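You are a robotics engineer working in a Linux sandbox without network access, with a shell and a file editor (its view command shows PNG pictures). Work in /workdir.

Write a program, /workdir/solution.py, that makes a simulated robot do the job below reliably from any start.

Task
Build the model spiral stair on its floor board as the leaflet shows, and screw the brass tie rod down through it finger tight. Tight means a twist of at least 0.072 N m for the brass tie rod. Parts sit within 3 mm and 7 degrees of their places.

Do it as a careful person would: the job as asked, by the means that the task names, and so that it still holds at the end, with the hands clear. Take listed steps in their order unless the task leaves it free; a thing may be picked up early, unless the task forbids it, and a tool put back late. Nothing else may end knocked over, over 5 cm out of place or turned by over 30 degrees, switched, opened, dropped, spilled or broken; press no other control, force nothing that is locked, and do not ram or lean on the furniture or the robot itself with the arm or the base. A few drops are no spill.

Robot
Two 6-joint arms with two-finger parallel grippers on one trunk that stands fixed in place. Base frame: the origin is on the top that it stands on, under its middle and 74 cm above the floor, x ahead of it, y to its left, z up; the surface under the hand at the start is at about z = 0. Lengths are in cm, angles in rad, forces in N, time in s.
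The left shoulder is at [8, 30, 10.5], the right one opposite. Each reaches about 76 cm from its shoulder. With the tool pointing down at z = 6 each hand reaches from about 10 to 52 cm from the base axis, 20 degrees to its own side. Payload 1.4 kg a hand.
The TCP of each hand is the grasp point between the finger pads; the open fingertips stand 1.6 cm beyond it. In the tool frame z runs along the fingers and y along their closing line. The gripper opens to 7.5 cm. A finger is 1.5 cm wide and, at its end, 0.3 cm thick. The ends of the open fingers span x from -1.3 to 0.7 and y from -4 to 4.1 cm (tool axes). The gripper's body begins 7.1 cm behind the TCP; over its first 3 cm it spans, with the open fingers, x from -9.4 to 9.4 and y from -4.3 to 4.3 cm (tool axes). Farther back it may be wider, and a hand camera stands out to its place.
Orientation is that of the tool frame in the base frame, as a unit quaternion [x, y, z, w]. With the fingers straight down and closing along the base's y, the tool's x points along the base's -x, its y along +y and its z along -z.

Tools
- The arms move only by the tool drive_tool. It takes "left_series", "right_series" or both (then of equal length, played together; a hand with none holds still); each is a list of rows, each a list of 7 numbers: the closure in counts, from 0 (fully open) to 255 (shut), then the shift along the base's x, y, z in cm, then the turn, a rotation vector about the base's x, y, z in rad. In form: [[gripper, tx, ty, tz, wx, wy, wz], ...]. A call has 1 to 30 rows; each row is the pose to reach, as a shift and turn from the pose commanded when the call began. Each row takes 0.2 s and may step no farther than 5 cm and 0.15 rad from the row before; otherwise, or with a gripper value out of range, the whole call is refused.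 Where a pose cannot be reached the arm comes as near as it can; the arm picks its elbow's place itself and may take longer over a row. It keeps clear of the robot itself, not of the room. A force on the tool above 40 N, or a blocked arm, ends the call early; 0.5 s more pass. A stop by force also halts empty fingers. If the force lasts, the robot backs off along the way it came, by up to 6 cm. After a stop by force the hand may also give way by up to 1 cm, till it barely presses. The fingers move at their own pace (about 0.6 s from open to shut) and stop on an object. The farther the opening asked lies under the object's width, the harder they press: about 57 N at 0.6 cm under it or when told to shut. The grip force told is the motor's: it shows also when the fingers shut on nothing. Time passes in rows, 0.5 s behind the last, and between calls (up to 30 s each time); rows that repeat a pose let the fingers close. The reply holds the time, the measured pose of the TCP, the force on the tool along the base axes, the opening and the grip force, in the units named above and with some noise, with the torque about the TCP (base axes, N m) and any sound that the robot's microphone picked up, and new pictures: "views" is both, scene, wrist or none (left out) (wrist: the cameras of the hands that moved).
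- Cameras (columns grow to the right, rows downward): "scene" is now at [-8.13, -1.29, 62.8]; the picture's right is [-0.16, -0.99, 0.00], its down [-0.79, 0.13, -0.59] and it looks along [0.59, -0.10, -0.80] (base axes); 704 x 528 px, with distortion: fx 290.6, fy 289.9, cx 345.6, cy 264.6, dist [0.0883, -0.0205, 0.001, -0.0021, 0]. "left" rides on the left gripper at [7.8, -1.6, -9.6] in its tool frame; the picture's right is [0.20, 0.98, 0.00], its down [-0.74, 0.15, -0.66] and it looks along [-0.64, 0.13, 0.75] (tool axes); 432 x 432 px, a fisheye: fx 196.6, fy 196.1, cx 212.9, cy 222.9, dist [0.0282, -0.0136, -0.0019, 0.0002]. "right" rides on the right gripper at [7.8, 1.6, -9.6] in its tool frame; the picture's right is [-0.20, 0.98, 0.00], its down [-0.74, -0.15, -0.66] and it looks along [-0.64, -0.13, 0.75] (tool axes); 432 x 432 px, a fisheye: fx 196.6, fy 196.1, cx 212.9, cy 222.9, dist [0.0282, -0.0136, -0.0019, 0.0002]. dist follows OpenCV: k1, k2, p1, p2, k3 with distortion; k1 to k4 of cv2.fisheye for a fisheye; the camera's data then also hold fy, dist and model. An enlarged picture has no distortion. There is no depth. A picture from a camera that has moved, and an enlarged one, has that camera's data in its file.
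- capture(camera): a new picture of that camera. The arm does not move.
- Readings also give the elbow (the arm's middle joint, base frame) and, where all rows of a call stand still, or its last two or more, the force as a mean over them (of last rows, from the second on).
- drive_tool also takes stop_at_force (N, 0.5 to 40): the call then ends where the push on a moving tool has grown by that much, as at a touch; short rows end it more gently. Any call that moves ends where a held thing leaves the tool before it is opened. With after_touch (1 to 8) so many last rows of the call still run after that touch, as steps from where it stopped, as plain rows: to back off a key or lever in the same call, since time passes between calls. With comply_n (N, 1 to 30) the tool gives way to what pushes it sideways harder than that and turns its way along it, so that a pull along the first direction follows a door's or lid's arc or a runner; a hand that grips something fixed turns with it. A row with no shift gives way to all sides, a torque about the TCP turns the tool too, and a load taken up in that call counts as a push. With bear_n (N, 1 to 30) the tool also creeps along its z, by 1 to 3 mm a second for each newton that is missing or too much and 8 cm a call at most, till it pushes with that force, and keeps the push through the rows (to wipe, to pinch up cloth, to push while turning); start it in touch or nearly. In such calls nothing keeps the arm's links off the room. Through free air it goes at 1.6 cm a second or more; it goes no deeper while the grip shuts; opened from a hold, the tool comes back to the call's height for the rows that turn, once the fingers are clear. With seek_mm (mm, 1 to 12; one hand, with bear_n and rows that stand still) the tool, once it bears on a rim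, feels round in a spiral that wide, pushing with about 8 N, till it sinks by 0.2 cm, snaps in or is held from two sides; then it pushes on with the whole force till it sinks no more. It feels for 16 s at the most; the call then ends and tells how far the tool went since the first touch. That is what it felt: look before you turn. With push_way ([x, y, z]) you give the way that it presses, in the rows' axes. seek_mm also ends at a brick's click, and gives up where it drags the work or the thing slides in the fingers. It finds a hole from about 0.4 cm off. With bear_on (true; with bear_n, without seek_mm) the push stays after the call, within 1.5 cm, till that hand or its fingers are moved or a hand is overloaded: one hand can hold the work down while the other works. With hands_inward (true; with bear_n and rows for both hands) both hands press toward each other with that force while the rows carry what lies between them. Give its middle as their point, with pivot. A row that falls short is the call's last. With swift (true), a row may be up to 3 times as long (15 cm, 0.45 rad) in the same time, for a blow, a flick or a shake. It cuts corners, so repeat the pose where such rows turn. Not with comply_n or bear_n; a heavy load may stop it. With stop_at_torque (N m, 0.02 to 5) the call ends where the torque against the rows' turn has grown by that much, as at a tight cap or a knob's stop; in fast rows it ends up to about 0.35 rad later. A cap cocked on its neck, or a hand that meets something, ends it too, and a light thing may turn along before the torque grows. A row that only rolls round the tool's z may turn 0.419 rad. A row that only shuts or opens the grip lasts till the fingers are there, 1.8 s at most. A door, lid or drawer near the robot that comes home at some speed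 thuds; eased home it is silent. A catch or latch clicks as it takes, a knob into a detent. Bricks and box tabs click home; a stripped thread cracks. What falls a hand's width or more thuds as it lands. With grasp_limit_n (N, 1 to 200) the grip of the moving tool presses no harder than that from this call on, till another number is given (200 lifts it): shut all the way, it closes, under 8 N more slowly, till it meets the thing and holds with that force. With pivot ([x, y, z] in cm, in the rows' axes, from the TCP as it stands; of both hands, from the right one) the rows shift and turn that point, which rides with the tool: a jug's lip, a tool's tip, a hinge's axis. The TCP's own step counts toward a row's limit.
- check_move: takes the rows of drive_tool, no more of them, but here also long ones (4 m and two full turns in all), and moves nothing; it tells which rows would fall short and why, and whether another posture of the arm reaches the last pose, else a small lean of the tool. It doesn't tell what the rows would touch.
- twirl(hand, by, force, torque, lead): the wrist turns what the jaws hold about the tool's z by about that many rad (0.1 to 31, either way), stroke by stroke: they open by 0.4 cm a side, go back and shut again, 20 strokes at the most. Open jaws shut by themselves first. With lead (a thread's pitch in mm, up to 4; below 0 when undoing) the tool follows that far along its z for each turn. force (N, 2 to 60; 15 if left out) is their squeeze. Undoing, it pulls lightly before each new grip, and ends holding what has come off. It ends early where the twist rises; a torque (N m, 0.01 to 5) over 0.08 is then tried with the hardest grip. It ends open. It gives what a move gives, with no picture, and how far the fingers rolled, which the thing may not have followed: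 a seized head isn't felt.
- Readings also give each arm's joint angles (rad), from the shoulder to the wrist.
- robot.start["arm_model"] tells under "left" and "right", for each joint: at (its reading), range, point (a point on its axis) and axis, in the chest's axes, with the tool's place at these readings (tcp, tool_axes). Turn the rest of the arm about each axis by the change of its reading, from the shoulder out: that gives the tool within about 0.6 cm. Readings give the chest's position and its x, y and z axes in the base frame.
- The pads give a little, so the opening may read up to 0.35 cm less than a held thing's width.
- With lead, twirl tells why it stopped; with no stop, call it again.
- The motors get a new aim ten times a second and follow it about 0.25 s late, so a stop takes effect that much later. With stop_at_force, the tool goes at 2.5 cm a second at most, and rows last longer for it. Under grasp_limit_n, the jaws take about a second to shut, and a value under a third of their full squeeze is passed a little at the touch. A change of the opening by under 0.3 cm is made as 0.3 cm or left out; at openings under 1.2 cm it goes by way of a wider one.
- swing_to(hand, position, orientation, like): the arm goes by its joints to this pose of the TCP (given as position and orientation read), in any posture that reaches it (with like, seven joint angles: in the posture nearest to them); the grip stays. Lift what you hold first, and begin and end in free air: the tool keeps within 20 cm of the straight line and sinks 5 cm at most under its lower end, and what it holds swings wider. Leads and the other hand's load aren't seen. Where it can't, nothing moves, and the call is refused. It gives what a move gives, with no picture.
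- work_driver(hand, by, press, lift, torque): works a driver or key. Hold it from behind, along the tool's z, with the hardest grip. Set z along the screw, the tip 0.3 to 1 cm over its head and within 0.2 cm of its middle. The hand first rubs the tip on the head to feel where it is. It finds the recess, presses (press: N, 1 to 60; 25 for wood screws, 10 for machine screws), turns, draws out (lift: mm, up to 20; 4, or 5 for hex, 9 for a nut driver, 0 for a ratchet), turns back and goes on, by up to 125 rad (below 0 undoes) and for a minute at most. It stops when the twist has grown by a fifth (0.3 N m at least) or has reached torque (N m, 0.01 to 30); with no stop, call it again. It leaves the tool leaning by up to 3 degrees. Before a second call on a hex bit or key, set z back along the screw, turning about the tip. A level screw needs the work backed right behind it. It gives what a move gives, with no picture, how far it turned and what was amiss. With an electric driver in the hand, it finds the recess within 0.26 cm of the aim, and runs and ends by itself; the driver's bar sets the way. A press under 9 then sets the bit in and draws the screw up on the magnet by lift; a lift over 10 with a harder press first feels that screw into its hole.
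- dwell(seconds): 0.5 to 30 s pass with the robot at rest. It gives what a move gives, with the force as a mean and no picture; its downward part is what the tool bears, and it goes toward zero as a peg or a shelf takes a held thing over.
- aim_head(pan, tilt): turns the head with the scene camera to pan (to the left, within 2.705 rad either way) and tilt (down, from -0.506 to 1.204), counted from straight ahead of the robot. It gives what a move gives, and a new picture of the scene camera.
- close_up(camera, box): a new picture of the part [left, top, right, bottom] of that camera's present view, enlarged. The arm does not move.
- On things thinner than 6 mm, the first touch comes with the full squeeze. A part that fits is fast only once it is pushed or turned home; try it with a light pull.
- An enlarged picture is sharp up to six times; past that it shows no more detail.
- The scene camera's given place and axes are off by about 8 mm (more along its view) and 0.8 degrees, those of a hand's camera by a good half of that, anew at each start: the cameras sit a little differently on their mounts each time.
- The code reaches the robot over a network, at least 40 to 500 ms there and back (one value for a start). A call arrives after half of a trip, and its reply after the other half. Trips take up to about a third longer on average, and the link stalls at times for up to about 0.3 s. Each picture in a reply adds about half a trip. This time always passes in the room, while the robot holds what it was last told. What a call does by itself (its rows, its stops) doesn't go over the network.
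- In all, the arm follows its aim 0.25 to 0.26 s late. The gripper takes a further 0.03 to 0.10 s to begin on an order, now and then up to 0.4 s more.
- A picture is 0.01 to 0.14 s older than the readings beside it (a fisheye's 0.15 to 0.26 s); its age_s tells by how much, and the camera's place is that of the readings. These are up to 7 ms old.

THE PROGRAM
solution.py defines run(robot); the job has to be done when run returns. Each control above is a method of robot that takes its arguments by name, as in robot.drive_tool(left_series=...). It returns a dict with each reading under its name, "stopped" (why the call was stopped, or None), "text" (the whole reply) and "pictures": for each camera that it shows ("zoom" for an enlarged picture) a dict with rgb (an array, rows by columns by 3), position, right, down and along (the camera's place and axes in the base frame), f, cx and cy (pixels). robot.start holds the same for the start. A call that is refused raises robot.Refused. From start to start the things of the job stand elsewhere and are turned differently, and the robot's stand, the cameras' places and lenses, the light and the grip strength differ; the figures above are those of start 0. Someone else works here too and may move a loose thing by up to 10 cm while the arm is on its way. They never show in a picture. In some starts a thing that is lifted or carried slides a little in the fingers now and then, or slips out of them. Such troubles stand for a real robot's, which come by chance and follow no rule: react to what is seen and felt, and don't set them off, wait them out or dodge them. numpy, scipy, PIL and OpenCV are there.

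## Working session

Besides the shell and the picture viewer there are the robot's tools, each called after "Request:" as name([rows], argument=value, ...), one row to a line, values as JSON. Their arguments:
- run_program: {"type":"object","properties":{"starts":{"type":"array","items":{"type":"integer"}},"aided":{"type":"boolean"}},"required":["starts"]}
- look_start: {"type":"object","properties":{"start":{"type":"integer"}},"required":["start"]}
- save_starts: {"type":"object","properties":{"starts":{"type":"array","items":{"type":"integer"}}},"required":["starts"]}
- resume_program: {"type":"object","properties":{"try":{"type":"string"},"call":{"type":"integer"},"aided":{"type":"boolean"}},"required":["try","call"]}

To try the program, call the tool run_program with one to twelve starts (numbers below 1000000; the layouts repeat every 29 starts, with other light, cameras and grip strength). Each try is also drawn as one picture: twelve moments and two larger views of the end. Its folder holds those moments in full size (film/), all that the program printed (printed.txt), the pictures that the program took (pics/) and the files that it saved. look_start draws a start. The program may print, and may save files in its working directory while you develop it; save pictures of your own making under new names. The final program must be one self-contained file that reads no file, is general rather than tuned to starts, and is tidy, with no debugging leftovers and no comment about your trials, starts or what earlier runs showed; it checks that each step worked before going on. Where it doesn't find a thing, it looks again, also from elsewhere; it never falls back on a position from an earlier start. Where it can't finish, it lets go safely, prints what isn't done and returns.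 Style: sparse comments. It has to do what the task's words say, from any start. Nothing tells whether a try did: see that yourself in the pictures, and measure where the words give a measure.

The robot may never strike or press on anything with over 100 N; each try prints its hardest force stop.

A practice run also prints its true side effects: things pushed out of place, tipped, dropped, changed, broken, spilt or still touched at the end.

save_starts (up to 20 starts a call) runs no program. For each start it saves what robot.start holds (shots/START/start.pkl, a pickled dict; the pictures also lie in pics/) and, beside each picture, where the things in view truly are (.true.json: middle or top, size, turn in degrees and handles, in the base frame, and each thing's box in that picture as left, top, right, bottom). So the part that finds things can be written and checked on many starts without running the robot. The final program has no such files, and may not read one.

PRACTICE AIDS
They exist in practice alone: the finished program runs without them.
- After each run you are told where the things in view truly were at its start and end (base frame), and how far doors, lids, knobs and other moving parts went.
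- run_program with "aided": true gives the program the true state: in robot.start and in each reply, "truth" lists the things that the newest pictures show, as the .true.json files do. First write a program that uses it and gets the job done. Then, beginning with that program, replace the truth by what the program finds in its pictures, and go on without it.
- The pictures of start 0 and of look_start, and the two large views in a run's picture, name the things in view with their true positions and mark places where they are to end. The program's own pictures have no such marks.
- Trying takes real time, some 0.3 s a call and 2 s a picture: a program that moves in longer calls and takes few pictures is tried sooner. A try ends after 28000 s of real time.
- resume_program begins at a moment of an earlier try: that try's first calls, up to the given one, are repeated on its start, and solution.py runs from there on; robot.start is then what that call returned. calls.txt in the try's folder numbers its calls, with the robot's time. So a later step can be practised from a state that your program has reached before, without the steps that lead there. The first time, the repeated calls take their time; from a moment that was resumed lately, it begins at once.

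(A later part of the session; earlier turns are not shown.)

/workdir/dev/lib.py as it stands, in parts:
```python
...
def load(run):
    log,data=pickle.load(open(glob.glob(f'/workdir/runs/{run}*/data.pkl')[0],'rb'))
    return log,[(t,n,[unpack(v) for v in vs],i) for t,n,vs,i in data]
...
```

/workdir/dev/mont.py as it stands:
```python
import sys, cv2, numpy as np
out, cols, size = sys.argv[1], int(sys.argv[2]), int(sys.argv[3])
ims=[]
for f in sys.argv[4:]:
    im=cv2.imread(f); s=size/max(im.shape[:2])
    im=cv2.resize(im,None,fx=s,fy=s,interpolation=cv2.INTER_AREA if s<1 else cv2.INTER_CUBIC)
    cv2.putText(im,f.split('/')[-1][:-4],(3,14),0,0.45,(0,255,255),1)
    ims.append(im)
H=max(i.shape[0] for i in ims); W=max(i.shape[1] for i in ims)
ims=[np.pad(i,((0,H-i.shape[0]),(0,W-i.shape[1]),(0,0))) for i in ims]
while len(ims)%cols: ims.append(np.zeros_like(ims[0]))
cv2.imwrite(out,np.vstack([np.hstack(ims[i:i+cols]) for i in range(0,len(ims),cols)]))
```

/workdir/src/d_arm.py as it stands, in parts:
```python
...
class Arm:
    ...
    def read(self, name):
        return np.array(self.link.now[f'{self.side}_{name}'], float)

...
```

Request:
run_program(starts=[8,9,11,29,30,31,32,33,34,35,36,39], aided=true)

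```text
start 8: the program ran to its end; ended at 572 s after 392 calls; force stops 0; side effects: none; picture: runs/023_start8/film.png
truly, at the start (base frame, cm): stair floor board middle [30.8, -8.4, 3.2], turned -87.0 degrees; stair tread middle [15.9, 21.7, 3.3], turned 101.0 degrees; stair tread middle [15.6, -25.5, 3.3], turned -34.0 degrees; stair tread middle [47.3, 1.6, 3.3], turned 147.0 degrees; stair tread middle [37.6, 9.4, 3.3], turned 79.0 degrees; stair tread middle [46.4, -9.9, 3.3], turned -118.0 degrees; stair tread middle [35.8, -25.6, 3.3], turned -90.0 degrees; stair tread middle [41.8, 19.8, 3.3], turned 139.0 degrees; stair tread middle [43.7, -23.7, 3.3], turned -64.0 degrees; stair tread middle [21.3, 8.3, 3.3], turned -38.0 degrees; stair landing middle [26.3, -31.4, 3.4], turned 36.0 degrees; brass tie rod middle [25.4, 19.1, 9.6], turned 90.0 degrees; fire log pack middle [35.0, 35.0, 0.9], turned -82.0 degrees; brick panel pack middle [24.5, 35.0, 0.8], turned -10.0 degrees; brown card box right lid wing middle [32.5, 45.9, 0.2], turned to 0.0 degrees (shut 90.0, open 0.0); brown card box right back ear middle [23.8, 44.8, 0.2], turned to 0.0 degrees (shut 90.0, open 0.0)
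truly, at the end (base frame, cm): stair floor board middle [25.8, -5.0, 3.2], turned -87.0 degrees; stair tread middle [28.5, -4.9, 16.9], turned 4.0 degrees; stair tread middle [15.6, -25.5, 3.3], turned -34.0 degrees; stair tread middle [23.6, -6.4, 9.5], turned -147.0 degrees; stair tread middle [23.2, -5.1, 8.0], turned -177.0 degrees; stair tread middle [24.6, -7.3, 10.9], turned -117.0 degrees; stair tread middle [28.2, -6.2, 15.4], turned -27.0 degrees; stair tread middle [23.5, -3.8, 6.5], turned 153.0 degrees; stair tread middle [26.0, -7.6, 12.4], turned -87.0 degrees; stair tread middle [27.3, -7.2, 13.9], turned -57.0 degrees; stair landing middle [26.3, -31.4, 3.4], turned 36.0 degrees; brass tie rod middle [25.4, 19.1, 9.6], turned 90.0 degrees; brown card box back wall middle [23.8, 55.0, 0.2], turned to -0.0 degrees (shut 90.0, open 0.0); brown card box middle [14.8, 55.0, 0.2], turned -90.0 degrees; brown card box right back ear middle [23.8, 44.8, 0.2], turned to 0.0 degrees (shut 90.0, open 0.0); brown card box lid middle [32.3, 55.0, 0.2], turned to -0.0 degrees (shut 90.0, open 0.0)
truly, parts that move: brown card box right lid wing turns from 90 (shut) to 0 (open) degrees: 0 at the start, 0 to 0 on the way, 0 at the end; brown card box right back ear turns from 90 (shut) to 0 (open) degrees: 0 at the start, 0 to 0 on the way, 0 at the end; brown card box back wall turns from 90 (shut) to 0 (open) degrees: -0 at the start, -0 to -0 on the way, -0 at the end; brown card box lid turns from 90 (shut) to 0 (open) degrees: -0 at the start, -0 to -0 on the way, -0 at the end; brown card box right side turns from 90 (shut) to 0 (open) degrees: -0 at the start, -0 to -0 on the way, -0 at the end
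ERR KeyboardInterrupt()
real 783 cpu 183 stack 8 tight False ['the board has been moved', 'the tread is out of reach', 'the tread is out of reach', 'the tread is out of reach', 'the tread is out of reach', 'the tread is out of reach']

start 9: the program ran to its end; ended at 853 s after 612 calls; force stops 0; side effects: none; picture: runs/023_start9/film.png
truly, at the start (base frame, cm): stair floor board middle [31.1, -9.3, 3.2], turned -88.0 degrees; stair tread middle [26.2, 8.7, 3.3], turned 179.0 degrees; stair tread middle [20.1, -28.9, 3.3], turned 88.0 degrees; stair tread middle [15.8, -16.3, 3.3], turned -61.0 degrees; stair tread middle [46.0, -16.9, 3.3], turned -15.0 degrees; stair tread middle [15.2, 16.3, 3.3], turned 65.0 degrees; stair tread middle [31.6, -33.6, 3.3], turned -36.0 degrees; stair tread middle [45.0, 5.5, 3.3], turned 5.0 degrees; stair tread middle [33.3, -24.8, 3.3], turned -20.0 degrees; stair tread middle [41.9, 15.7, 3.3], turned -74.0 degrees; stair landing middle [48.6, -28.1, 3.4], turned -112.0 degrees; brass tie rod middle [25.4, 19.1, 9.6], turned 90.0 degrees; fire log pack middle [35.0, 35.0, 0.9], turned -82.0 degrees; brick panel pack middle [24.5, 35.0, 0.8], turned -10.0 degrees; brown card box right lid wing middle [32.5, 45.9, 0.2], turned to 0.0 degrees (shut 90.0, open 0.0); brown card box right back ear middle [23.8, 44.8, 0.2], turned to 0.0 degrees (shut 90.0, open 0.0)
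truly, at the end (base frame, cm): stair floor board middle [31.1, -9.3, 3.2], turned -88.0 degrees; stair tread middle [35.6, -7.9, 6.7], turned 105.0 degrees; stair tread middle [39.1, -7.4, 8.7], turned 98.0 degrees; stair tread middle [41.1, -8.1, 9.5], turned 90.0 degrees; stair tread middle [34.0, -8.9, 5.9], turned 111.0 degrees; stair tread middle [46.8, -10.5, 6.9], turned -76.0 degrees; stair tread middle [48.1, -10.1, 5.3], turned -80.0 degrees; stair tread middle [45.4, -10.1, 8.3], turned -69.0 degrees; stair tread middle [43.9, -9.2, 9.1], turned -39.0 degrees; stair tread middle [37.3, -7.3, 7.7], turned 102.0 degrees; stair landing middle [49.2, -7.7, 3.0], turned -83.0 degrees; brass tie rod middle [40.9, -9.2, 7.1], turned 106.0 degrees; brown card box back wall middle [23.8, 55.0, 0.2], turned to -0.0 degrees (shut 90.0, open 0.0); brown card box middle [14.8, 55.0, 0.2], turned -90.0 degrees; red doll t-shirt middle [35.8, -57.8, 2.0], its own corners (two of the hem, then the upper outer ends) [[31.4, -55.7, 0.1], [34.6, -56.1, 0.2], [29.6, -54.8, 0.3], [38.9, -63.2, 0.1]], the middle of its top edge [36.6, -50.9, 0.2], 28% lying open; brown card box right back ear middle [23.8, 44.8, 0.2], turned to 0.0 degrees (shut 90.0, open 0.0)
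truly, parts that move: brown card box right lid wing turns from 90 (shut) to 0 (open) degrees: 0 at the start, 0 to 0 on the way, 0 at the end; brown card box right back ear turns from 90 (shut) to 0 (open) degrees: 0 at the start, 0 to 0 on the way, 0 at the end; brown card box back wall turns from 90 (shut) to 0 (open) degrees: -0 at the start, -0 to -0 on the way, -0 at the end; brown card box lid turns from 90 (shut) to 0 (open) degrees: -0 at the start, -0 to -0 on the way, -0 at the end
ERR KeyboardInterrupt()
real 1213 cpu 72 stack 10 tight False ['the board is not to be seen', 'the stair is not to be seen as it should stand', 'the stair is not to be seen as it should stand', 'the stair is not to be seen as it should stand', 'the stair is not to be seen as it should stand', 'the stair is not to be seen as it should stand']

start 11: the program ran to its end; ended at 1158 s after 789 calls; force stops 1, the hardest at 40 N; side effects: none; picture: runs/023_start11/film.png
truly, at the start (base frame, cm): stair floor board middle [32.5, -8.0, 3.2], turned -90.0 degrees; stair tread middle [42.9, 21.2, 3.3], turned 34.0 degrees; stair tread middle [17.8, -14.8, 3.3], turned -178.0 degrees; stair tread middle [31.4, 7.7, 3.3], turned 34.0 degrees; stair tread middle [34.5, -24.9, 3.3], turned 144.0 degrees; stair tread middle [41.5, 9.1, 3.3], turned -4.0 degrees; stair tread middle [32.0, -38.3, 3.3], turned -122.0 degrees; stair tread middle [21.3, 9.4, 3.3], turned 121.0 degrees; stair tread middle [17.2, -26.2, 3.3], turned -36.0 degrees; stair tread middle [16.5, -4.3, 3.3], turned 161.0 degrees; stair landing middle [48.0, -18.1, 3.4], turned -141.0 degrees; brass tie rod middle [25.4, 19.1, 9.6], turned 90.0 degrees; fire log pack middle [35.0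, 35.0, 0.9], turned -82.0 degrees; brick panel pack middle [24.5, 35.0, 0.8], turned -10.0 degrees; brown card box right lid wing middle [32.5, 45.9, 0.2], turned to 0.0 degrees (shut 90.0, open 0.0); brown card box right back ear middle [23.8, 44.8, 0.2], turned to 0.0 degrees (shut 90.0, open 0.0)
truly, at the end (base frame, cm): stair floor board middle [32.4, -8.1, 3.2], turned -89.0 degrees; stair tread middle [33.6, -10.4, 14.0], turned -60.0 degrees; stair tread middle [30.1, -6.9, 6.5], turned 151.0 degrees; stair tread middle [34.6, -9.5, 15.5], turned -31.0 degrees; stair tread middle [30.1, -9.5, 9.5], turned -149.0 degrees; stair tread middle [35.0, -8.2, 17.0], turned 0.0 degrees; stair tread middle [32.4, -10.8, 12.5], turned -89.0 degrees; stair tread middle [29.8, -8.2, 8.0], turned -179.0 degrees; stair tread middle [34.6, -6.8, 18.5], turned 32.0 degrees; stair tread middle [31.1, -10.4, 11.0], turned -119.0 degrees; stair landing middle [31.8, -5.0, 20.0], turned 63.0 degrees; brass tie rod middle [32.4, -8.1, 11.3], turned 63.0 degrees; brown card box back wall middle [23.8, 55.0, 0.2], turned to -0.0 degrees (shut 90.0, open 0.0); brown card box right back ear middle [23.8, 44.8, 0.2], turned to 0.0 degrees (shut 90.0, open 0.0); brown card box middle [14.8, 55.0, 0.2], turned -90.0 degrees; brown card box lid middle [32.3, 55.0, 0.2], turned to -0.0 degrees (shut 90.0, open 0.0)
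truly, parts that move: brown card box right lid wing turns from 90 (shut) to 0 (open) degrees: 0 at the start, 0 to 0 on the way, 0 at the end; brown card box right back ear turns from 90 (shut) to 0 (open) degrees: 0 at the start, 0 to 0 on the way, 0 at the end; brown card box back wall turns from 90 (shut) to 0 (open) degrees: -0 at the start, -0 to -0 on the way, -0 at the end; brown card box lid turns from 90 (shut) to 0 (open) degrees: -0 at the start, -0 to -0 on the way, -0 at the end
None
real 2072 cpu 119 stack 10 tight True ['stopped in row 4 (right hand): the force on the to']

start 29: the program ran to its end; ended at 1592 s after 977 calls; force stops 0; side effects: none; picture: runs/023_start29/film.png
truly, at the start (base frame, cm): stair floor board middle [32.5, -8.0, 3.2], turned -90.0 degrees; stair tread middle [44.3, 15.2, 3.3], turned -130.0 degrees; stair tread middle [15.7, -24.9, 3.3], turned -155.0 degrees; stair tread middle [34.1, 8.7, 3.3], turned 165.0 degrees; stair tread middle [23.8, 8.8, 3.3], turned 57.0 degrees; stair tread middle [17.0, 18.1, 3.3], turned -55.0 degrees; stair tread middle [42.8, -29.6, 3.3], turned 51.0 degrees; stair tread middle [17.2, -9.2, 3.3], turned -127.0 degrees; stair tread middle [26.7, -26.8, 3.3], turned 8.0 degrees; stair tread middle [33.4, 23.6, 3.3], turned -114.0 degrees; stair landing middle [47.1, -1.9, 3.4], turned -101.0 degrees; brass tie rod middle [25.4, 19.1, 9.6], turned 90.0 degrees; fire log pack middle [35.0, 35.0, 0.9], turned -82.0 degrees; brick panel pack middle [24.5, 35.0, 0.8], turned -10.0 degrees; brown card box right lid wing middle [32.5, 45.9, 0.2], turned to 0.0 degrees (shut 90.0, open 0.0); brown card box right back ear middle [23.8, 44.8, 0.2], turned to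 0.0 degrees (shut 90.0, open 0.0)
truly, at the end (base frame, cm): stair floor board middle [32.5, -8.0, 3.2], turned -90.0 degrees; stair tread middle [29.9, -8.0, 8.0], turned 180.0 degrees; stair tread middle [32.4, -10.6, 12.5], turned -91.0 degrees; stair tread middle [30.2, -6.7, 6.5], turned 150.0 degrees; stair tread middle [35.1, -8.0, 17.0], turned -2.0 degrees; stair tread middle [31.1, -10.2, 11.0], turned -121.0 degrees; stair tread middle [34.7, -6.7, 18.5], turned 28.0 degrees; stair tread middle [30.2, -9.3, 9.5], turned -150.0 degrees; stair tread middle [34.6, -9.3, 15.5], turned -32.0 degrees; stair tread middle [33.7, -10.2, 14.0], turned -62.0 degrees; stair landing middle [32.2, -4.7, 20.0], turned 58.0 degrees; brass tie rod middle [32.5, -8.0, 11.3], turned 41.0 degrees; brown card box back wall middle [23.8, 55.0, 0.2], turned to -0.0 degrees (shut 90.0, open 0.0); brown card box middle [14.8, 55.0, 0.2], turned -90.0 degrees; brown card box right back ear middle [23.8, 44.8, 0.2], turned to 0.0 degrees (shut 90.0, open 0.0); brown card box lid middle [32.3, 55.0, 0.2], turned to -0.0 degrees (shut 90.0, open 0.0)
truly, parts that move: brown card box right lid wing turns from 90 (shut) to 0 (open) degrees: 0 at the start, 0 to 0 on the way, 0 at the end; brown card box right back ear turns from 90 (shut) to 0 (open) degrees: 0 at the start, 0 to 0 on the way, 0 at the end; brown card box back wall turns from 90 (shut) to 0 (open) degrees: -0 at the start, -0 to -0 on the way, -0 at the end; brown card box lid turns from 90 (shut) to 0 (open) degrees: -0 at the start, -0 to -0 on the way, -0 at the end; brown card box right side turns from 90 (shut) to 0 (open) degrees: -0 at the start, -0 to -0 on the way, -0 at the end
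None
real 2259 cpu 105 stack 10 tight True ['the tread will not go onto its seat', 'the tread will not go onto its seat']

start 30: the program ran to its end; ended at 488 s after 362 calls; force stops 0; side effects: none; picture: runs/023_start30/film.png
truly, at the start (base frame, cm): stair floor board middle [34.3, 4.5, 3.2], turned -96.0 degrees; stair tread middle [15.9, 17.3, 3.3], turned -27.0 degrees; stair tread middle [44.2, 33.5, 3.3], turned 93.0 degrees; stair tread middle [20.5, 27.8, 3.3], turned -159.0 degrees; stair tread middle [42.5, 22.4, 3.3], turned -67.0 degrees; stair tread middle [18.5, 3.6, 3.3], turned -156.0 degrees; stair tread middle [32.8, 25.0, 3.3], turned 71.0 degrees; stair tread middle [15.8, -9.5, 3.3], turned -126.0 degrees; stair tread middle [22.4, 46.3, 3.3], turned 158.0 degrees; stair landing middle [40.4, -12.4, 3.4], turned -91.0 degrees; brass tie rod middle [25.4, 39.1, 9.6], turned 90.0 degrees; red doll t-shirt middle [35.8, -37.8, 2.0], its own corners (two of the hem, then the upper outer ends) [[31.4, -35.7, 0.1], [34.6, -36.1, 0.2], [29.6, -34.8, 0.3], [38.9, -43.2, 0.1]], the middle of its top edge [36.6, -30.9, 0.2], 28% lying open; leaflet middle [62.4, 14.0, 13.3], turned -90.0 degrees; fire log pack middle [35.0, 55.0, 0.9], turned -82.0 degrees; brick panel pack middle [24.5, 55.0, 0.8], turned -10.0 degrees; brown card box right lid wing middle [32.5, 65.9, 0.2], turned to 0.0 degrees (shut 90.0, open 0.0)
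truly, at the end (base frame, cm): stair floor board middle [34.3, 4.5, 3.2], turned -96.0 degrees; stair tread middle [32.2, 6.0, 6.5], turned 144.0 degrees; stair tread middle [15.9, 17.4, 3.3], turned -27.0 degrees; stair tread middle [44.2, 33.5, 3.3], turned 93.0 degrees; stair tread middle [32.0, 3.5, 9.5], turned -156.0 degrees; stair tread middle [42.5, 22.4, 3.3], turned -67.0 degrees; stair tread middle [31.7, 4.8, 8.0], turned 174.0 degrees; stair tread middle [32.8, 25.0, 3.3], turned 71.0 degrees; stair tread middle [32.8, 2.4, 11.0], turned -126.0 degrees; stair tread middle [22.4, 46.3, 3.3], turned 158.0 degrees; stair landing middle [40.4, -12.4, 3.4], turned -91.0 degrees; brass tie rod middle [25.4, 39.1, 9.6], turned 90.0 degrees; red doll t-shirt middle [35.8, -37.8, 2.0], its own corners (two of the hem, then the upper outer ends) [[31.4, -35.7, 0.1], [34.6, -36.1, 0.2], [29.6, -34.8, 0.3], [38.9, -43.2, 0.1]], the middle of its top edge [36.6, -30.9, 0.2], 28% lying open; folded red doll t-shirt middle [34.5, -73.0, 3.0], turned -89.0 degrees; folded red doll t-shirt middle [35.3, -72.7, 1.0], turned -91.0 degrees; brick panel pack middle [24.5, 55.0, 0.8], turned -10.0 degrees
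truly, parts that move: brown card box right lid wing turns from 90 (shut) to 0 (open) degrees: 0 at the start, 0 to 0 on the way, 0 at the end; brown card box right back ear turns from 90 (shut) to 0 (open) degrees: 0 at the start, 0 to 0 on the way, 0 at the end; brown card box right side turns from 90 (shut) to 0 (open) degrees: -0 at the start, -0 to -0 on the way, -0 at the end
ERR KeyboardInterrupt()
real 504 cpu 41 stack 4 tight False ['stopped in row 5 (left hand): the held thing left ', 'the arm fell short', 'the arm fell short', 'the arm fell short', 'the arm fell short', 'the arm fell short']

start 31: the program ran to its end; ended at 976 s after 668 calls; force stops 0; side effects: none; picture: runs/023_start31/film.png
truly, at the start (base frame, cm): stair floor board middle [32.5, -8.0, 3.2], turned -90.0 degrees; stair tread middle [13.0, 12.2, 3.3], turned -64.0 degrees; stair tread middle [9.5, -13.0, 3.3], turned 67.0 degrees; stair tread middle [34.0, 26.0, 3.3], turned -7.0 degrees; stair tread middle [31.0, -23.2, 3.3], turned -49.0 degrees; stair tread middle [26.3, 9.4, 3.3], turned 59.0 degrees; stair tread middle [17.5, -11.5, 3.3], turned 105.0 degrees; stair tread middle [26.2, 26.3, 3.3], turned -90.0 degrees; stair tread middle [46.8, 2.4, 3.3], turned -89.0 degrees; stair tread middle [46.7, -8.3, 3.3], turned -62.0 degrees; stair landing middle [40.6, 13.5, 3.4], turned 7.0 degrees; brass tie rod middle [25.4, 19.1, 9.6], turned 90.0 degrees; fire log pack middle [35.0, 35.0, 0.9], turned -82.0 degrees; brick panel pack middle [24.5, 35.0, 0.8], turned -10.0 degrees; brown card box right lid wing middle [32.5, 45.9, 0.2], turned to 0.0 degrees (shut 90.0, open 0.0); brown card box right back ear middle [23.8, 44.8, 0.2], turned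 to 0.0 degrees (shut 90.0, open 0.0)
truly, at the end (base frame, cm): stair floor board middle [32.5, -8.0, 3.2], turned -90.0 degrees; stair tread middle [30.2, -6.7, 6.5], turned 150.0 degrees; stair tread middle [34.7, -6.7, 18.5], turned 29.0 degrees; stair tread middle [34.7, -9.3, 15.5], turned -32.0 degrees; stair tread middle [29.9, -8.0, 8.0], turned -180.0 degrees; stair tread middle [35.0, -8.1, 17.0], turned -1.0 degrees; stair tread middle [30.2, -9.3, 9.5], turned -150.0 degrees; stair tread middle [31.2, -10.2, 11.0], turned -120.0 degrees; stair tread middle [33.7, -10.3, 14.0], turned -61.0 degrees; stair tread middle [32.4, -10.6, 12.5], turned -91.0 degrees; stair landing middle [32.2, -4.8, 20.0], turned 59.0 degrees; brass tie rod middle [32.5, -8.0, 11.3], turned 51.0 degrees; brown card box back wall middle [23.8, 55.0, 0.2], turned to -0.0 degrees (shut 90.0, open 0.0); brown card box middle [14.8, 55.0, 0.2], turned -90.0 degrees; brown card box right back ear middle [23.8, 44.8, 0.2], turned to 0.0 degrees (shut 90.0, open 0.0); brown card box lid middle [32.3, 55.0, 0.2], turned to -0.0 degrees (shut 90.0, open 0.0)
truly, parts that move: brown card box right lid wing turns from 90 (shut) to 0 (open) degrees: 0 at the start, 0 to 0 on the way, 0 at the end; brown card box right back ear turns from 90 (shut) to 0 (open) degrees: 0 at the start, 0 to 0 on the way, 0 at the end; brown card box back wall turns from 90 (shut) to 0 (open) degrees: -0 at the start, -0 to -0 on the way, -0 at the end; brown card box lid turns from 90 (shut) to 0 (open) degrees: -0 at the start, -0 to -0 on the way, -0 at the end
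None
real 1858 cpu 71 stack 10 tight True []

start 32: the program ran to its end; ended at 1500 s after 960 calls; force stops 0; side effects: none; picture: runs/023_start32/film.png
truly, at the start (base frame, cm): stair floor board middle [35.0, -8.5, 3.2], turned -89.0 degrees; stair tread middle [7.5, -4.2, 3.3], turned 90.0 degrees; stair tread middle [17.8, 1.3, 3.3], turned -120.0 degrees; stair tread middle [15.7, 15.0, 3.3], turned -158.0 degrees; stair tread middle [10.9, -15.5, 3.3], turned 161.0 degrees; stair tread middle [31.1, -27.6, 3.3], turned -91.0 degrees; stair tread middle [36.0, -37.9, 3.3], turned -97.0 degrees; stair tread middle [38.7, -22.4, 3.3], turned 14.0 degrees; stair tread middle [48.2, 5.7, 3.3], turned 105.0 degrees; stair tread middle [39.7, 10.1, 3.3], turned -65.0 degrees; stair landing middle [49.4, -27.6, 3.4], turned -117.0 degrees; brass tie rod middle [25.4, 19.1, 9.6], turned 90.0 degrees; fire log pack middle [35.0, 35.0, 0.9], turned -82.0 degrees; brick panel pack middle [24.5, 35.0, 0.8], turned -10.0 degrees; brown card box right lid wing middle [32.5, 45.9, 0.2], turned to 0.0 degrees (shut 90.0, open 0.0); brown card box right back ear middle [23.8, 44.8, 0.2], turned to 0.0 degrees (shut 90.0, open 0.0)
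truly, at the end (base frame, cm): stair floor board middle [35.0, -8.5, 3.2], turned -89.0 degrees; stair tread middle [37.2, -7.1, 18.5], turned 32.0 degrees; stair tread middle [33.8, -10.7, 11.0], turned -119.0 degrees; stair tread middle [32.4, -8.5, 8.0], turned -179.0 degrees; stair tread middle [32.8, -9.8, 9.5], turned -149.0 degrees; stair tread middle [35.0, -11.1, 12.5], turned -90.0 degrees; stair tread middle [37.6, -8.5, 17.0], turned 0.0 degrees; stair tread middle [37.3, -9.8, 15.5], turned -31.0 degrees; stair tread middle [32.8, -7.2, 6.5], turned 151.0 degrees; stair tread middle [36.3, -10.7, 14.0], turned -60.0 degrees; stair landing middle [34.5, -5.3, 20.0], turned 64.0 degrees; brass tie rod middle [35.0, -8.5, 11.3], turned 69.0 degrees; brown card box back wall middle [23.8, 55.0, 0.2], turned to -0.0 degrees (shut 90.0, open 0.0); brown card box middle [14.8, 55.0, 0.2], turned -90.0 degrees; red doll t-shirt middle [35.8, -57.8, 2.0], its own corners (two of the hem, then the upper outer ends) [[31.4, -55.7, 0.1], [34.6, -56.1, 0.2], [29.6, -54.8, 0.3], [38.9, -63.2, 0.1]], the middle of its top edge [36.6, -50.9, 0.2], 28% lying open; brown card box right back ear middle [23.8, 44.8, 0.2], turned to 0.0 degrees (shut 90.0, open 0.0)
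truly, parts that move: brown card box right lid wing turns from 90 (shut) to 0 (open) degrees: 0 at the start, 0 to 0 on the way, 0 at the end; brown card box right back ear turns from 90 (shut) to 0 (open) degrees: 0 at the start, 0 to 0 on the way, 0 at the end; brown card box back wall turns from 90 (shut) to 0 (open) degrees: -0 at the start, -0 to -0 on the way, -0 at the end; brown card box lid turns from 90 (shut) to 0 (open) degrees: -0 at the start, -0 to -0 on the way, -0 at the end; brown card box right side turns from 90 (shut) to 0 (open) degrees: -0 at the start, -0 to -0 on the way, -0 at the end
None
real 2209 cpu 127 stack 10 tight True ['the tread will not go onto its seat', 'the tread will not go onto its seat']

start 33: the program ran to its end; ended at 1141 s after 765 calls; force stops 0; side effects: none; picture: runs/023_start33/film.png
truly, at the start (base frame, cm): stair floor board middle [32.5, 12.0, 3.2], turned -90.0 degrees; stair tread middle [45.2, 28.3, 3.3], turned -20.0 degrees; stair tread middle [16.8, -2.8, 3.3], turned -174.0 degrees; stair tread middle [5.1, 11.6, 3.3], turned -174.0 degrees; stair tread middle [32.1, -3.9, 3.3], turned 130.0 degrees; stair tread middle [14.7, 13.9, 3.3], turned -13.0 degrees; stair tread middle [39.5, -16.5, 3.3], turned -121.0 degrees; stair tread middle [47.6, 5.9, 3.3], turned 119.0 degrees; stair tread middle [19.1, 5.4, 3.3], turned -102.0 degrees; stair tread middle [30.5, 30.1, 3.3], turned -20.0 degrees; stair landing middle [50.0, -5.6, 3.4], turned -96.0 degrees; brass tie rod middle [25.4, 39.1, 9.6], turned 90.0 degrees; red doll t-shirt middle [35.8, -37.8, 2.0], its own corners (two of the hem, then the upper outer ends) [[31.4, -35.7, 0.1], [34.6, -36.1, 0.2], [29.6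, -34.8, 0.3], [38.9, -43.2, 0.1]], the middle of its top edge [36.6, -30.9, 0.2], 28% lying open; leaflet middle [62.4, 14.0, 13.3], turned -90.0 degrees; fire log pack middle [35.0, 55.0, 0.9], turned -82.0 degrees; brick panel pack middle [24.5, 55.0, 0.8], turned -10.0 degrees
truly, at the end (base frame, cm): stair floor board middle [32.6, 12.0, 3.2], turned -90.0 degrees; stair tread middle [32.6, 9.4, 12.5], turned -91.0 degrees; stair tread middle [33.9, 9.7, 14.0], turned -61.0 degrees; stair tread middle [34.9, 13.2, 18.5], turned 28.0 degrees; stair tread middle [30.0, 12.0, 8.0], turned -180.0 degrees; stair tread middle [35.2, 11.9, 17.0], turned -2.0 degrees; stair tread middle [30.3, 10.7, 9.5], turned -150.0 degrees; stair tread middle [30.3, 13.3, 6.5], turned 150.0 degrees; stair tread middle [34.8, 10.6, 15.5], turned -31.0 degrees; stair tread middle [31.3, 9.7, 11.0], turned -120.0 degrees; stair landing middle [32.4, 15.2, 20.0], turned 57.0 degrees; brass tie rod middle [32.6, 12.0, 11.3], turned 22.0 degrees; brick panel pack middle [24.5, 55.0, 0.8], turned -10.0 degrees; fire log pack middle [35.0, 55.0, 0.9], turned -82.0 degrees; brown card box right back ear middle [23.8, 64.8, 0.2], turned to 0.0 degrees (shut 90.0, open 0.0); brown card box right side middle [14.8, 64.8, 0.2], turned to -0.0 degrees (shut 90.0, open 0.0)
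truly, parts that move: brown card box right back ear turns from 90 (shut) to 0 (open) degrees: 0 at the start, 0 to 0 on the way, 0 at the end; brown card box right side turns from 90 (shut) to 0 (open) degrees: -0 at the start, -0 to -0 on the way, -0 at the end; brown card box right lid wing turns from 90 (shut) to 0 (open) degrees: 0 at the start, 0 to 0 on the way, 0 at the end
None
real 1974 cpu 96 stack 10 tight True []

start 34: the program ran to its end; ended at 1366 s after 882 calls; force stops 0; side effects: none; picture: runs/023_start34/film.png
truly, at the start (base frame, cm): stair floor board middle [27.6, -9.7, 3.2], turned -85.0 degrees; stair tread middle [44.0, -14.8, 3.3], turned 50.0 degrees; stair tread middle [23.2, -32.1, 3.3], turned -150.0 degrees; stair tread middle [17.1, 11.6, 3.3], turned 106.0 degrees; stair tread middle [23.5, -24.5, 3.3], turned -161.0 degrees; stair tread middle [25.2, 9.0, 3.3], turned -154.0 degrees; stair tread middle [43.4, 3.4, 3.3], turned 80.0 degrees; stair tread middle [37.1, 6.6, 3.3], turned 80.0 degrees; stair tread middle [35.0, -33.2, 3.3], turned 149.0 degrees; stair tread middle [8.5, 13.2, 3.3], turned -165.0 degrees; stair landing middle [49.7, -30.2, 3.4], turned -93.0 degrees; brass tie rod middle [25.4, 19.1, 9.6], turned 90.0 degrees; fire log pack middle [35.0, 35.0, 0.9], turned -82.0 degrees; brick panel pack middle [24.5, 35.0, 0.8], turned -10.0 degrees; brown card box right lid wing middle [32.5, 45.9, 0.2], turned to 0.0 degrees (shut 90.0, open 0.0); brown card box right back ear middle [23.8, 44.8, 0.2], turned to 0.0 degrees (shut 90.0, open 0.0)
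truly, at the end (base frame, cm): stair floor board middle [27.6, -9.8, 3.2], turned -85.0 degrees; stair tread middle [29.1, -11.9, 14.0], turned -57.0 degrees; stair tread middle [26.5, -12.1, 11.0], turned -116.0 degrees; stair tread middle [30.0, -10.9, 15.5], turned -27.0 degrees; stair tread middle [27.8, -12.3, 12.5], turned -86.0 degrees; stair tread middle [25.3, -8.6, 6.5], turned 155.0 degrees; stair tread middle [30.2, -9.6, 17.0], turned 2.0 degrees; stair tread middle [25.0, -9.9, 8.0], turned -175.0 degrees; stair tread middle [25.5, -11.2, 9.5], turned -146.0 degrees; stair tread middle [29.9, -8.3, 18.5], turned 32.0 degrees; stair landing middle [27.3, -6.6, 20.0], turned 61.0 degrees; brass tie rod middle [27.6, -9.8, 11.3], turned 32.0 degrees; brown card box back wall middle [23.8, 55.0, 0.2], turned to -0.0 degrees (shut 90.0, open 0.0); brown card box middle [14.8, 55.0, 0.2], turned -90.0 degrees; brown card box right back ear middle [23.8, 44.8, 0.2], turned to 0.0 degrees (shut 90.0, open 0.0); brown card box lid middle [32.3, 55.0, 0.2], turned to -0.0 degrees (shut 90.0, open 0.0)
truly, parts that move: brown card box right lid wing turns from 90 (shut) to 0 (open) degrees: 0 at the start, 0 to 0 on the way, 0 at the end; brown card box right back ear turns from 90 (shut) to 0 (open) degrees: 0 at the start, 0 to 0 on the way, 0 at the end; brown card box back wall turns from 90 (shut) to 0 (open) degrees: -0 at the start, -0 to -0 on the way, -0 at the end; brown card box lid turns from 90 (shut) to 0 (open) degrees: -0 at the start, -0 to -0 on the way, -0 at the end
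None
real 2141 cpu 102 stack 10 tight True ['the tread will not go onto its seat', 'the tread will not go onto its seat', 'the tie rod is gone']

start 35: the program ran to its end; ended at 581 s after 469 calls; force stops 0; side effects: none; picture: runs/023_start35/film.png
truly, at the start (base frame, cm): stair floor board middle [32.3, 15.0, 3.2], turned -87.0 degrees; stair tread middle [18.1, 42.5, 3.3], turned 31.0 degrees; stair tread middle [14.2, -4.2, 3.3], turned -56.0 degrees; stair tread middle [13.3, 14.4, 3.3], turned -74.0 degrees; stair tread middle [23.4, -12.5, 3.3], turned 104.0 degrees; stair tread middle [47.4, 11.7, 3.3], turned -103.0 degrees; stair tread middle [16.7, 24.0, 3.3], turned 117.0 degrees; stair tread middle [44.8, 32.2, 3.3], turned -82.0 degrees; stair tread middle [28.2, 0.1, 3.3], turned 27.0 degrees; stair tread middle [33.2, 33.8, 3.3], turned -177.0 degrees; stair landing middle [42.9, -12.0, 3.4], turned -100.0 degrees; brass tie rod middle [25.4, 39.1, 9.6], turned 90.0 degrees; red doll t-shirt middle [35.8, -37.8, 2.0], its own corners (two of the hem, then the upper outer ends) [[31.4, -35.7, 0.1], [34.6, -36.1, 0.2], [29.6, -34.8, 0.3], [38.9, -43.2, 0.1]], the middle of its top edge [36.6, -30.9, 0.2], 28% lying open; leaflet middle [62.6, 14.6, 13.3], turned -90.0 degrees; fire log pack middle [35.0, 55.0, 0.9], turned -82.0 degrees; brick panel pack middle [24.5, 55.0, 0.8], turned -10.0 degrees
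truly, at the end (base frame, cm): stair floor board middle [32.3, 15.0, 3.2], turned -87.0 degrees; stair tread middle [32.4, 12.5, 12.4], turned -87.0 degrees; stair tread middle [34.5, 16.5, 18.4], turned 33.0 degrees; stair tread middle [34.9, 15.2, 16.9], turned 3.0 degrees; stair tread middle [29.7, 14.9, 8.0], turned -177.0 degrees; stair tread middle [33.7, 12.9, 13.9], turned -57.0 degrees; stair tread middle [31.1, 12.8, 10.9], turned -117.0 degrees; stair tread middle [30.1, 13.7, 9.5], turned -147.0 degrees; stair tread middle [34.6, 13.9, 15.4], turned -27.0 degrees; stair tread middle [30.0, 16.2, 6.5], turned 153.0 degrees; stair landing middle [42.9, -12.0, 3.4], turned -100.0 degrees; brass tie rod middle [25.4, 39.1, 9.6], turned 90.0 degrees; brick panel pack middle [24.5, 55.0, 0.8], turned -10.0 degrees; fire log pack middle [35.0, 55.0, 0.9], turned -82.0 degrees; brown card box right back ear middle [23.8, 64.8, 0.2], turned to 0.0 degrees (shut 90.0, open 0.0); brown card box right side middle [14.8, 64.8, 0.2], turned to -0.0 degrees (shut 90.0, open 0.0)
truly, parts that move: brown card box right back ear turns from 90 (shut) to 0 (open) degrees: 0 at the start, 0 to 0 on the way, 0 at the end; brown card box right side turns from 90 (shut) to 0 (open) degrees: -0 at the start, -0 to -0 on the way, -0 at the end; brown card box right front ear turns from 90 (shut) to 0 (open) degrees: -0 at the start, -0 to -0 on the way, -0 at the end; brown card box right lid wing turns from 90 (shut) to 0 (open) degrees: 0 at the start, 0 to 0 on the way, 0 at the end
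ERR KeyboardInterrupt()
real 722 cpu 97 stack 9 tight False ['the board is not to be seen', 'the board is not to be seen', 'the board is not to be seen', 'the board is not to be seen', 'the board is not to be seen', 'the board is not to be seen']

start 36: the program ran to its end; ended at 1339 s after 782 calls; force stops 0; side effects: none; picture: runs/023_start36/film.png
truly, at the start (base frame, cm): stair floor board middle [30.6, -11.7, 3.2], turned -90.0 degrees; stair tread middle [14.1, -21.6, 3.3], turned -159.0 degrees; stair tread middle [22.1, -38.2, 3.3], turned -60.0 degrees; stair tread middle [3.8, 12.7, 3.3], turned 103.0 degrees; stair tread middle [7.7, -12.3, 3.3], turned 173.0 degrees; stair tread middle [38.0, 20.9, 3.3], turned -25.0 degrees; stair tread middle [26.5, -27.7, 3.3], turned 99.0 degrees; stair tread middle [13.7, -2.5, 3.3], turned 86.0 degrees; stair tread middle [31.4, 9.1, 3.3], turned 78.0 degrees; stair tread middle [22.0, 5.2, 3.3], turned 110.0 degrees; stair landing middle [44.6, -27.9, 3.4], turned 171.0 degrees; brass tie rod middle [20.4, 19.1, 9.6], turned 90.0 degrees; fire log pack middle [30.0, 35.0, 0.9], turned -82.0 degrees; brown card box right lid wing middle [27.5, 45.9, 0.2], turned to 0.0 degrees (shut 90.0, open 0.0); brick panel pack middle [19.5, 35.0, 0.8], turned -10.0 degrees; leaflet middle [56.4, 48.5, 13.3], turned -90.0 degrees
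truly, at the end (base frame, cm): stair floor board middle [30.7, -11.7, 3.2], turned -90.0 degrees; stair tread middle [28.1, -11.8, 8.0], turned -180.0 degrees; stair tread middle [30.7, -14.4, 12.5], turned -90.0 degrees; stair tread middle [28.4, -13.1, 9.5], turned -150.0 degrees; stair tread middle [29.4, -14.0, 11.0], turned -120.0 degrees; stair tread middle [32.0, -14.0, 14.0], turned -60.0 degrees; stair tread middle [28.4, -10.5, 6.5], turned 150.0 degrees; stair tread middle [33.3, -11.8, 17.0], turned -1.0 degrees; stair tread middle [32.9, -13.1, 15.5], turned -30.0 degrees; stair tread middle [33.0, -10.5, 18.5], turned 28.0 degrees; stair landing middle [30.4, -8.6, 20.0], turned 59.0 degrees; brass tie rod middle [30.7, -11.7, 11.3], turned 58.0 degrees; brown card box lid middle [27.3, 55.0, 0.2], turned to -0.0 degrees (shut 90.0, open 0.0); brown card box back wall middle [18.8, 55.0, 0.2], turned to -0.0 degrees (shut 90.0, open 0.0); red doll t-shirt middle [30.8, -57.8, 2.0], its own corners (two of the hem, then the upper outer ends) [[26.4, -55.7, 0.1], [29.6, -56.1, 0.2], [24.6, -54.8, 0.3], [33.9, -63.2, 0.1]], the middle of its top edge [31.6, -50.9, 0.2], 28% lying open; brown card box right lid wing middle [27.5, 45.9, 0.2], turned to 0.0 degrees (shut 90.0, open 0.0)
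truly, parts that move: brown card box right lid wing turns from 90 (shut) to 0 (open) degrees: 0 at the start, 0 to 0 on the way, 0 at the end; brown card box lid turns from 90 (shut) to 0 (open) degrees: -0 at the start, -0 to -0 on the way, -0 at the end; brown card box back wall turns from 90 (shut) to 0 (open) degrees: -0 at the start, -0 to -0 on the way, -0 at the end; brown card box right back ear turns from 90 (shut) to 0 (open) degrees: 0 at the start, 0 to 0 on the way, 0 at the end; brown card box right side turns from 90 (shut) to 0 (open) degrees: -0 at the start, -0 to -0 on the way, -0 at the end; brown card box right front ear turns from 90 (shut) to 0 (open) degrees: -0 at the start, -0 to -0 on the way, -0 at the end
None
real 2279 cpu 100 stack 10 tight True []

start 39: the program ran to its end; ended at 1354 s after 987 calls; force stops 0; side effects: none; picture: runs/023_start39/film.png
truly, at the start (base frame, cm): stair floor board middle [21.4, 12.1, 3.2], turned -176.0 degrees; stair tread middle [21.6, 29.1, 3.3], turned -49.0 degrees; stair tread middle [21.1, -2.2, 3.3], turned 149.0 degrees; stair tread middle [38.1, 18.0, 3.3], turned 40.0 degrees; stair tread middle [43.0, 8.6, 3.3], turned 103.0 degrees; stair tread middle [41.3, 39.6, 3.3], turned 114.0 degrees; stair tread middle [35.5, -11.4, 3.3], turned -113.0 degrees; stair tread middle [45.7, 28.3, 3.3], turned 8.0 degrees; stair tread middle [26.6, -13.4, 3.3], turned -55.0 degrees; stair tread middle [15.1, 47.6, 3.3], turned -79.0 degrees; stair landing middle [46.1, -3.2, 3.4], turned 76.0 degrees; brass tie rod middle [25.4, 39.1, 9.6], turned 90.0 degrees; red doll t-shirt middle [35.8, -37.8, 2.0], its own corners (two of the hem, then the upper outer ends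) [[31.4, -35.7, 0.1], [34.6, -36.1, 0.2], [29.6, -34.8, 0.3], [38.9, -43.2, 0.1]], the middle of its top edge [36.6, -30.9, 0.2], 28% lying open; leaflet middle [61.9, 16.1, 13.3], turned -89.0 degrees; fire log pack middle [35.0, 55.0, 0.9], turned -82.0 degrees; brick panel pack middle [24.5, 55.0, 0.8], turned -10.0 degrees
truly, at the end (base frame, cm): stair floor board middle [21.3, 12.2, 3.2], turned -175.0 degrees; stair tread middle [19.2, 10.8, 14.0], turned -146.0 degrees; stair tread middle [19.8, 14.4, 9.5], turned 125.0 degrees; stair tread middle [19.0, 13.3, 11.0], turned 155.0 degrees; stair tread middle [18.7, 12.1, 12.5], turned -176.0 degrees; stair tread middle [22.4, 14.6, 6.5], turned 65.0 degrees; stair tread middle [21.5, 9.6, 17.0], turned -87.0 degrees; stair tread middle [22.8, 10.1, 18.5], turned -57.0 degrees; stair tread middle [20.2, 9.9, 15.5], turned -116.0 degrees; stair tread middle [21.1, 14.8, 8.0], turned 95.0 degrees; stair landing middle [24.5, 12.8, 20.0], turned -27.0 degrees; brass tie rod middle [21.3, 12.2, 11.3], turned -24.0 degrees; brick panel pack middle [24.5, 55.0, 0.8], turned -10.0 degrees; brown card box right back ear middle [23.8, 64.8, 0.2], turned to 0.0 degrees (shut 90.0, open 0.0); fire log pack middle [35.0, 55.0, 0.9], turned -82.0 degrees; brown card box right side middle [14.8, 64.8, 0.2], turned to -0.0 degrees (shut 90.0, open 0.0)
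truly, parts that move: brown card box right back ear turns from 90 (shut) to 0 (open) degrees: 0 at the start, 0 to 0 on the way, 0 at the end; brown card box right side turns from 90 (shut) to 0 (open) degrees: -0 at the start, -0 to -0 on the way, -0 at the end; brown card box right lid wing turns from 90 (shut) to 0 (open) degrees: 0 at the start, 0 to 0 on the way, 0 at the end; brown card box right front ear turns from 90 (shut) to 0 (open) degrees: -0 at the start, -0 to -0 on the way, -0 at the end
None
real 2348 cpu 114 stack 10 tight True ['the board is not to be seen', 'the landing does not sit']
```

```bash
cd /workdir; grep -nE "SETBACK" runs/023_start9/log.txt | head -2 | cut -c1-200; grep -E "rod plan|threading|\] thread |rod held|sight knob|turn plan|SETBACK" runs/023_start9/log.txt | cut -c1-190 | head -24; ls runs/023_start9/ | grep -E "^d0(48|49|50)"; ls runs/023_start9/pics | tail -5;  ls runs/023_start9/pics | wc -l
```

```text
661:[570 816s] SETBACK the board is not to be seen seek_stair:1440 < fit_stair:1456 < sight_knob:2091 < screw:2120 < advance:2168 < work:2201
670:[580 829s] SETBACK the stair is not to be seen as it should stand survey:1467 < work:2198
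[486 711s] rod plan 17.824 right tilt 0.9 yaw 40.0
[499 731s] rod held [ 4.09  0.87 -6.88 -2.33  3.14 -1.57] 0.94 1.49
[499 731s] threading 2.986 [60. 60.]
[504 738s] rod held [-1.61 -0.11  0.99  3.53 -0.42  2.49] 0.905 1.49
[538 774s] thread 17.307 17.16 lean [-0.08 -0.78 -0.    0.07 -0.05  0.  ] steer [0. 0. 0. 0. 0. 0.] slip [-0.13  0.02 -0.01] 0.922 F [ 0.8 -0.5  1.9]
[544 781s] thread 15.66 15.719 lean [ 0.88  1.59 -0.   -1.43  0.48  0.  ] steer [0.06 0.54 0.   0.   0.   0.  ] slip [-0.11 -0.03  0.05] 0.895 F [ 0.   0.6 -0.7]
[548 786s] thread 13.16 13.337 lean [-0.31 -0.33 -0.    0.14 -0.17  0.  ] steer [-0.56 -0.57  0.    0.    0.    0.  ] slip [-0.11  0.01  0.03] 0.91 F [ 0.6 -0.4  0. ]
[552 791s] thread 10.66 10.573 lean [-0.28 -0.39 -0.    0.14 -0.2   0.  ] steer [-0.34 -0.34  0.   -0.07  0.09  0.  ] slip [-0.11  0.02 -0.  ] 0.899 F [-0.1 -0.2 -0.2]
[556 796s] thread 8.073 8.159 lean [-0.36 -0.5  -0.    0.14 -0.33  0.  ] steer [-0.14 -0.07  0.   -0.14  0.19  0.  ] slip [-0.08  0.    0.  ] 0.921 F [0.4 0.6 0.2]
[560 800s] thread 5.573 5.441 lean [-0.24 -0.27 -0.    0.18 -0.1  -0.  ] steer [ 0.11  0.28  0.   -0.21  0.35  0.  ] slip [-0.16 -0.02  0.01] 0.903 F [-0.8 -0.8 -1.3]
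[564 804s] thread 3.65 3.546 lean [-0.29 -0.72 -0.    0.28 -0.01  0.  ] steer [ 0.28  0.47  0.   -0.31  0.4   0.  ] slip [-0.33 -0.05  0.03] 0.818 F [ 0.8 -1.  -0.3]
[567 812s] turn plan -3.925 right 0.45 [100.   0.]
[570 816s] SETBACK the board is not to be seen seek_stair:1440 < fit_stair:1456 < sight_knob:2091 < screw:2120 < advance:2168 < work:2201
[580 829s] SETBACK the stair is not to be seen as it should stand survey:1467 < work:2198
[588 835s] SETBACK the stair is not to be seen as it should stand survey:1467 < work:2198
[596 841s] SETBACK the stair is not to be seen as it should stand survey:1467 < work:2198
[604 847s] SETBACK the stair is not to be seen as it should stand survey:1467 < work:2198
[612 853s] SETBACK the stair is not to be seen as it should stand survey:1467 < work:2198
d0482_sight.jpg
d0485_sight.jpg
d0489_rack.jpg
d0491_rod.jpg
d0499_rodheld.jpg
d0504_rodheld.jpg
d0507_sightrod.jpg
d0508_watch.jpg
662_zoom.png
663_zoom.json
663_zoom.png
664_scene.json
664_scene.png
576
```

```bash
cd /workdir; sed -n 560,571p runs/023_start9/calls.txt; cat > dev/an26.py <<'E'
exec(open('/workdir/dev/lib.py').read())
log,data=load('023_start9')
for n in range(560,571):
    name,a,r=log[n-1]
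    print(n,name,{k:(len(v) if 'series' in k else v) for k,v in a.items()},r.get('right_position'),r.get('right_finger_gap'),r.get('right_contact_force'),r.get('right_joint angles'))
for row in log[566][1]['right_series']: print(np.array(row))
E
python3 dev/an26.py; python3 dev/mont.py /tmp/w/m.jpg 2 800 $(ls runs/023_start9/d056[0-9]*.jpg | tail -1) $(ls runs/023_start9/pics/5[67]*.png | tail -30 | head -0) runs/023_start9/film.png; ls runs/023_start9/pics | grep png | tail -50 | tr '\n' ' '
```

```text
560 801.6 s close_up
561 804.4 s drive_tool
562 804.7 s capture
563 805.2 s close_up
564 805.9 s close_up
565 807.5 s drive_tool
566 809.8 s dwell
567 812.5 s drive_tool
568 812.9 s check_move
569 815.9 s drive_tool
570 816.2 s capture
571 817.3 s check_move
560 close_up {'camera': 'scene', 'box': [325, 182, 442, 270]} None None None None
561 drive_tool {'right_series': 8} [30.6, -9.59, 20.96] 1.49 [0.8, -1.0, -0.3] [0.476, -0.41, 0.0, 2.066, 0.609, 1.04, -0.429]
562 capture {'camera': 'right'} None None None None
563 close_up {'camera': 'right', 'box': [182, 169, 256, 244]} None None None None
564 close_up {'camera': 'scene', 'box': [324, 182, 442, 270]} None None None None
565 drive_tool {'right_series': 2, 'grasp_limit_n': 30} [30.65, -9.64, 20.96] 3.29 [-0.2, -0.3, -1.1] [0.475, -0.41, 0.0, 2.066, 0.609, 1.04, -0.431]
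566 dwell {'seconds': 1.5} [30.65, -9.64, 20.96] 3.29 [-0.8, -0.4, -0.5] [0.475, -0.41, 0.0, 2.066, 0.609, 1.04, -0.431]
567 drive_tool {'right_series': 10} [29.48, -12.67, 23.79] 3.29 [-0.3, 0.2, 0.1] [0.37, -0.476, 0.0, 1.988, 0.782, 0.965, -0.51]
568 check_move {'right_series': 5} None None None None
569 drive_tool {'right_series': 11} [30.05, -9.71, 24.7] 3.29 [1.8, 2.5, 2.8] [0.679, -0.033, 0.0, 1.391, 1.286, 1.487, -0.166]
570 capture {'camera': 'right'} None None None None
[143.    -0.02  -0.43   1.81   0.02  -0.04   0.01]
[143.    -0.21  -0.84   2.1    0.02  -0.04   0.01]
[143.    -0.5   -1.45   2.54   0.02  -0.04   0.01]
[143.    -0.78  -2.05   2.97   0.02  -0.04   0.01]
[143.    -1.07  -2.66   3.41   0.02  -0.04   0.01]
[143.    -1.25  -3.07   3.7    0.02  -0.04   0.01]
[143.    -1.35  -3.27   3.84   0.01  -0.04   0.01]
[143.    -1.35  -3.27   3.84   0.01  -0.04   0.01]
[143.    -1.35  -3.27   3.84   0.01  -0.04   0.01]
[143.    -1.22  -3.08   2.26  -0.    -0.    -0.  ]
605_right.png 606_zoom.png 607_zoom.png 609_right.png 610_zoom.png 611_zoom.png 613_right.png 614_zoom.png 615_zoom.png 622_right.png 625_scene.png 626_zoom.png 627_zoom.png 628_zoom.png 629_zoom.png 630_zoom.png 631_zoom.png 632_scene.png 633_scene.png 634_zoom.png 635_zoom.png 636_zoom.png 637_zoom.png 638_zoom.png 639_zoom.png 640_scene.png 641_scene.png 642_zoom.png 643_zoom.png 644_zoom.png 645_zoom.png 646_zoom.png 647_zoom.png 648_scene.png 649_scene.png 650_zoom.png 651_zoom.png 652_zoom.png 653_zoom.png 654_zoom.png 655_zoom.png 656_scene.png 657_scene.png 658_zoom.png 659_zoom.png 660_zoom.png 661_zoom.png 662_zoom.png 663_zoom.png 664_scene.png 
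```

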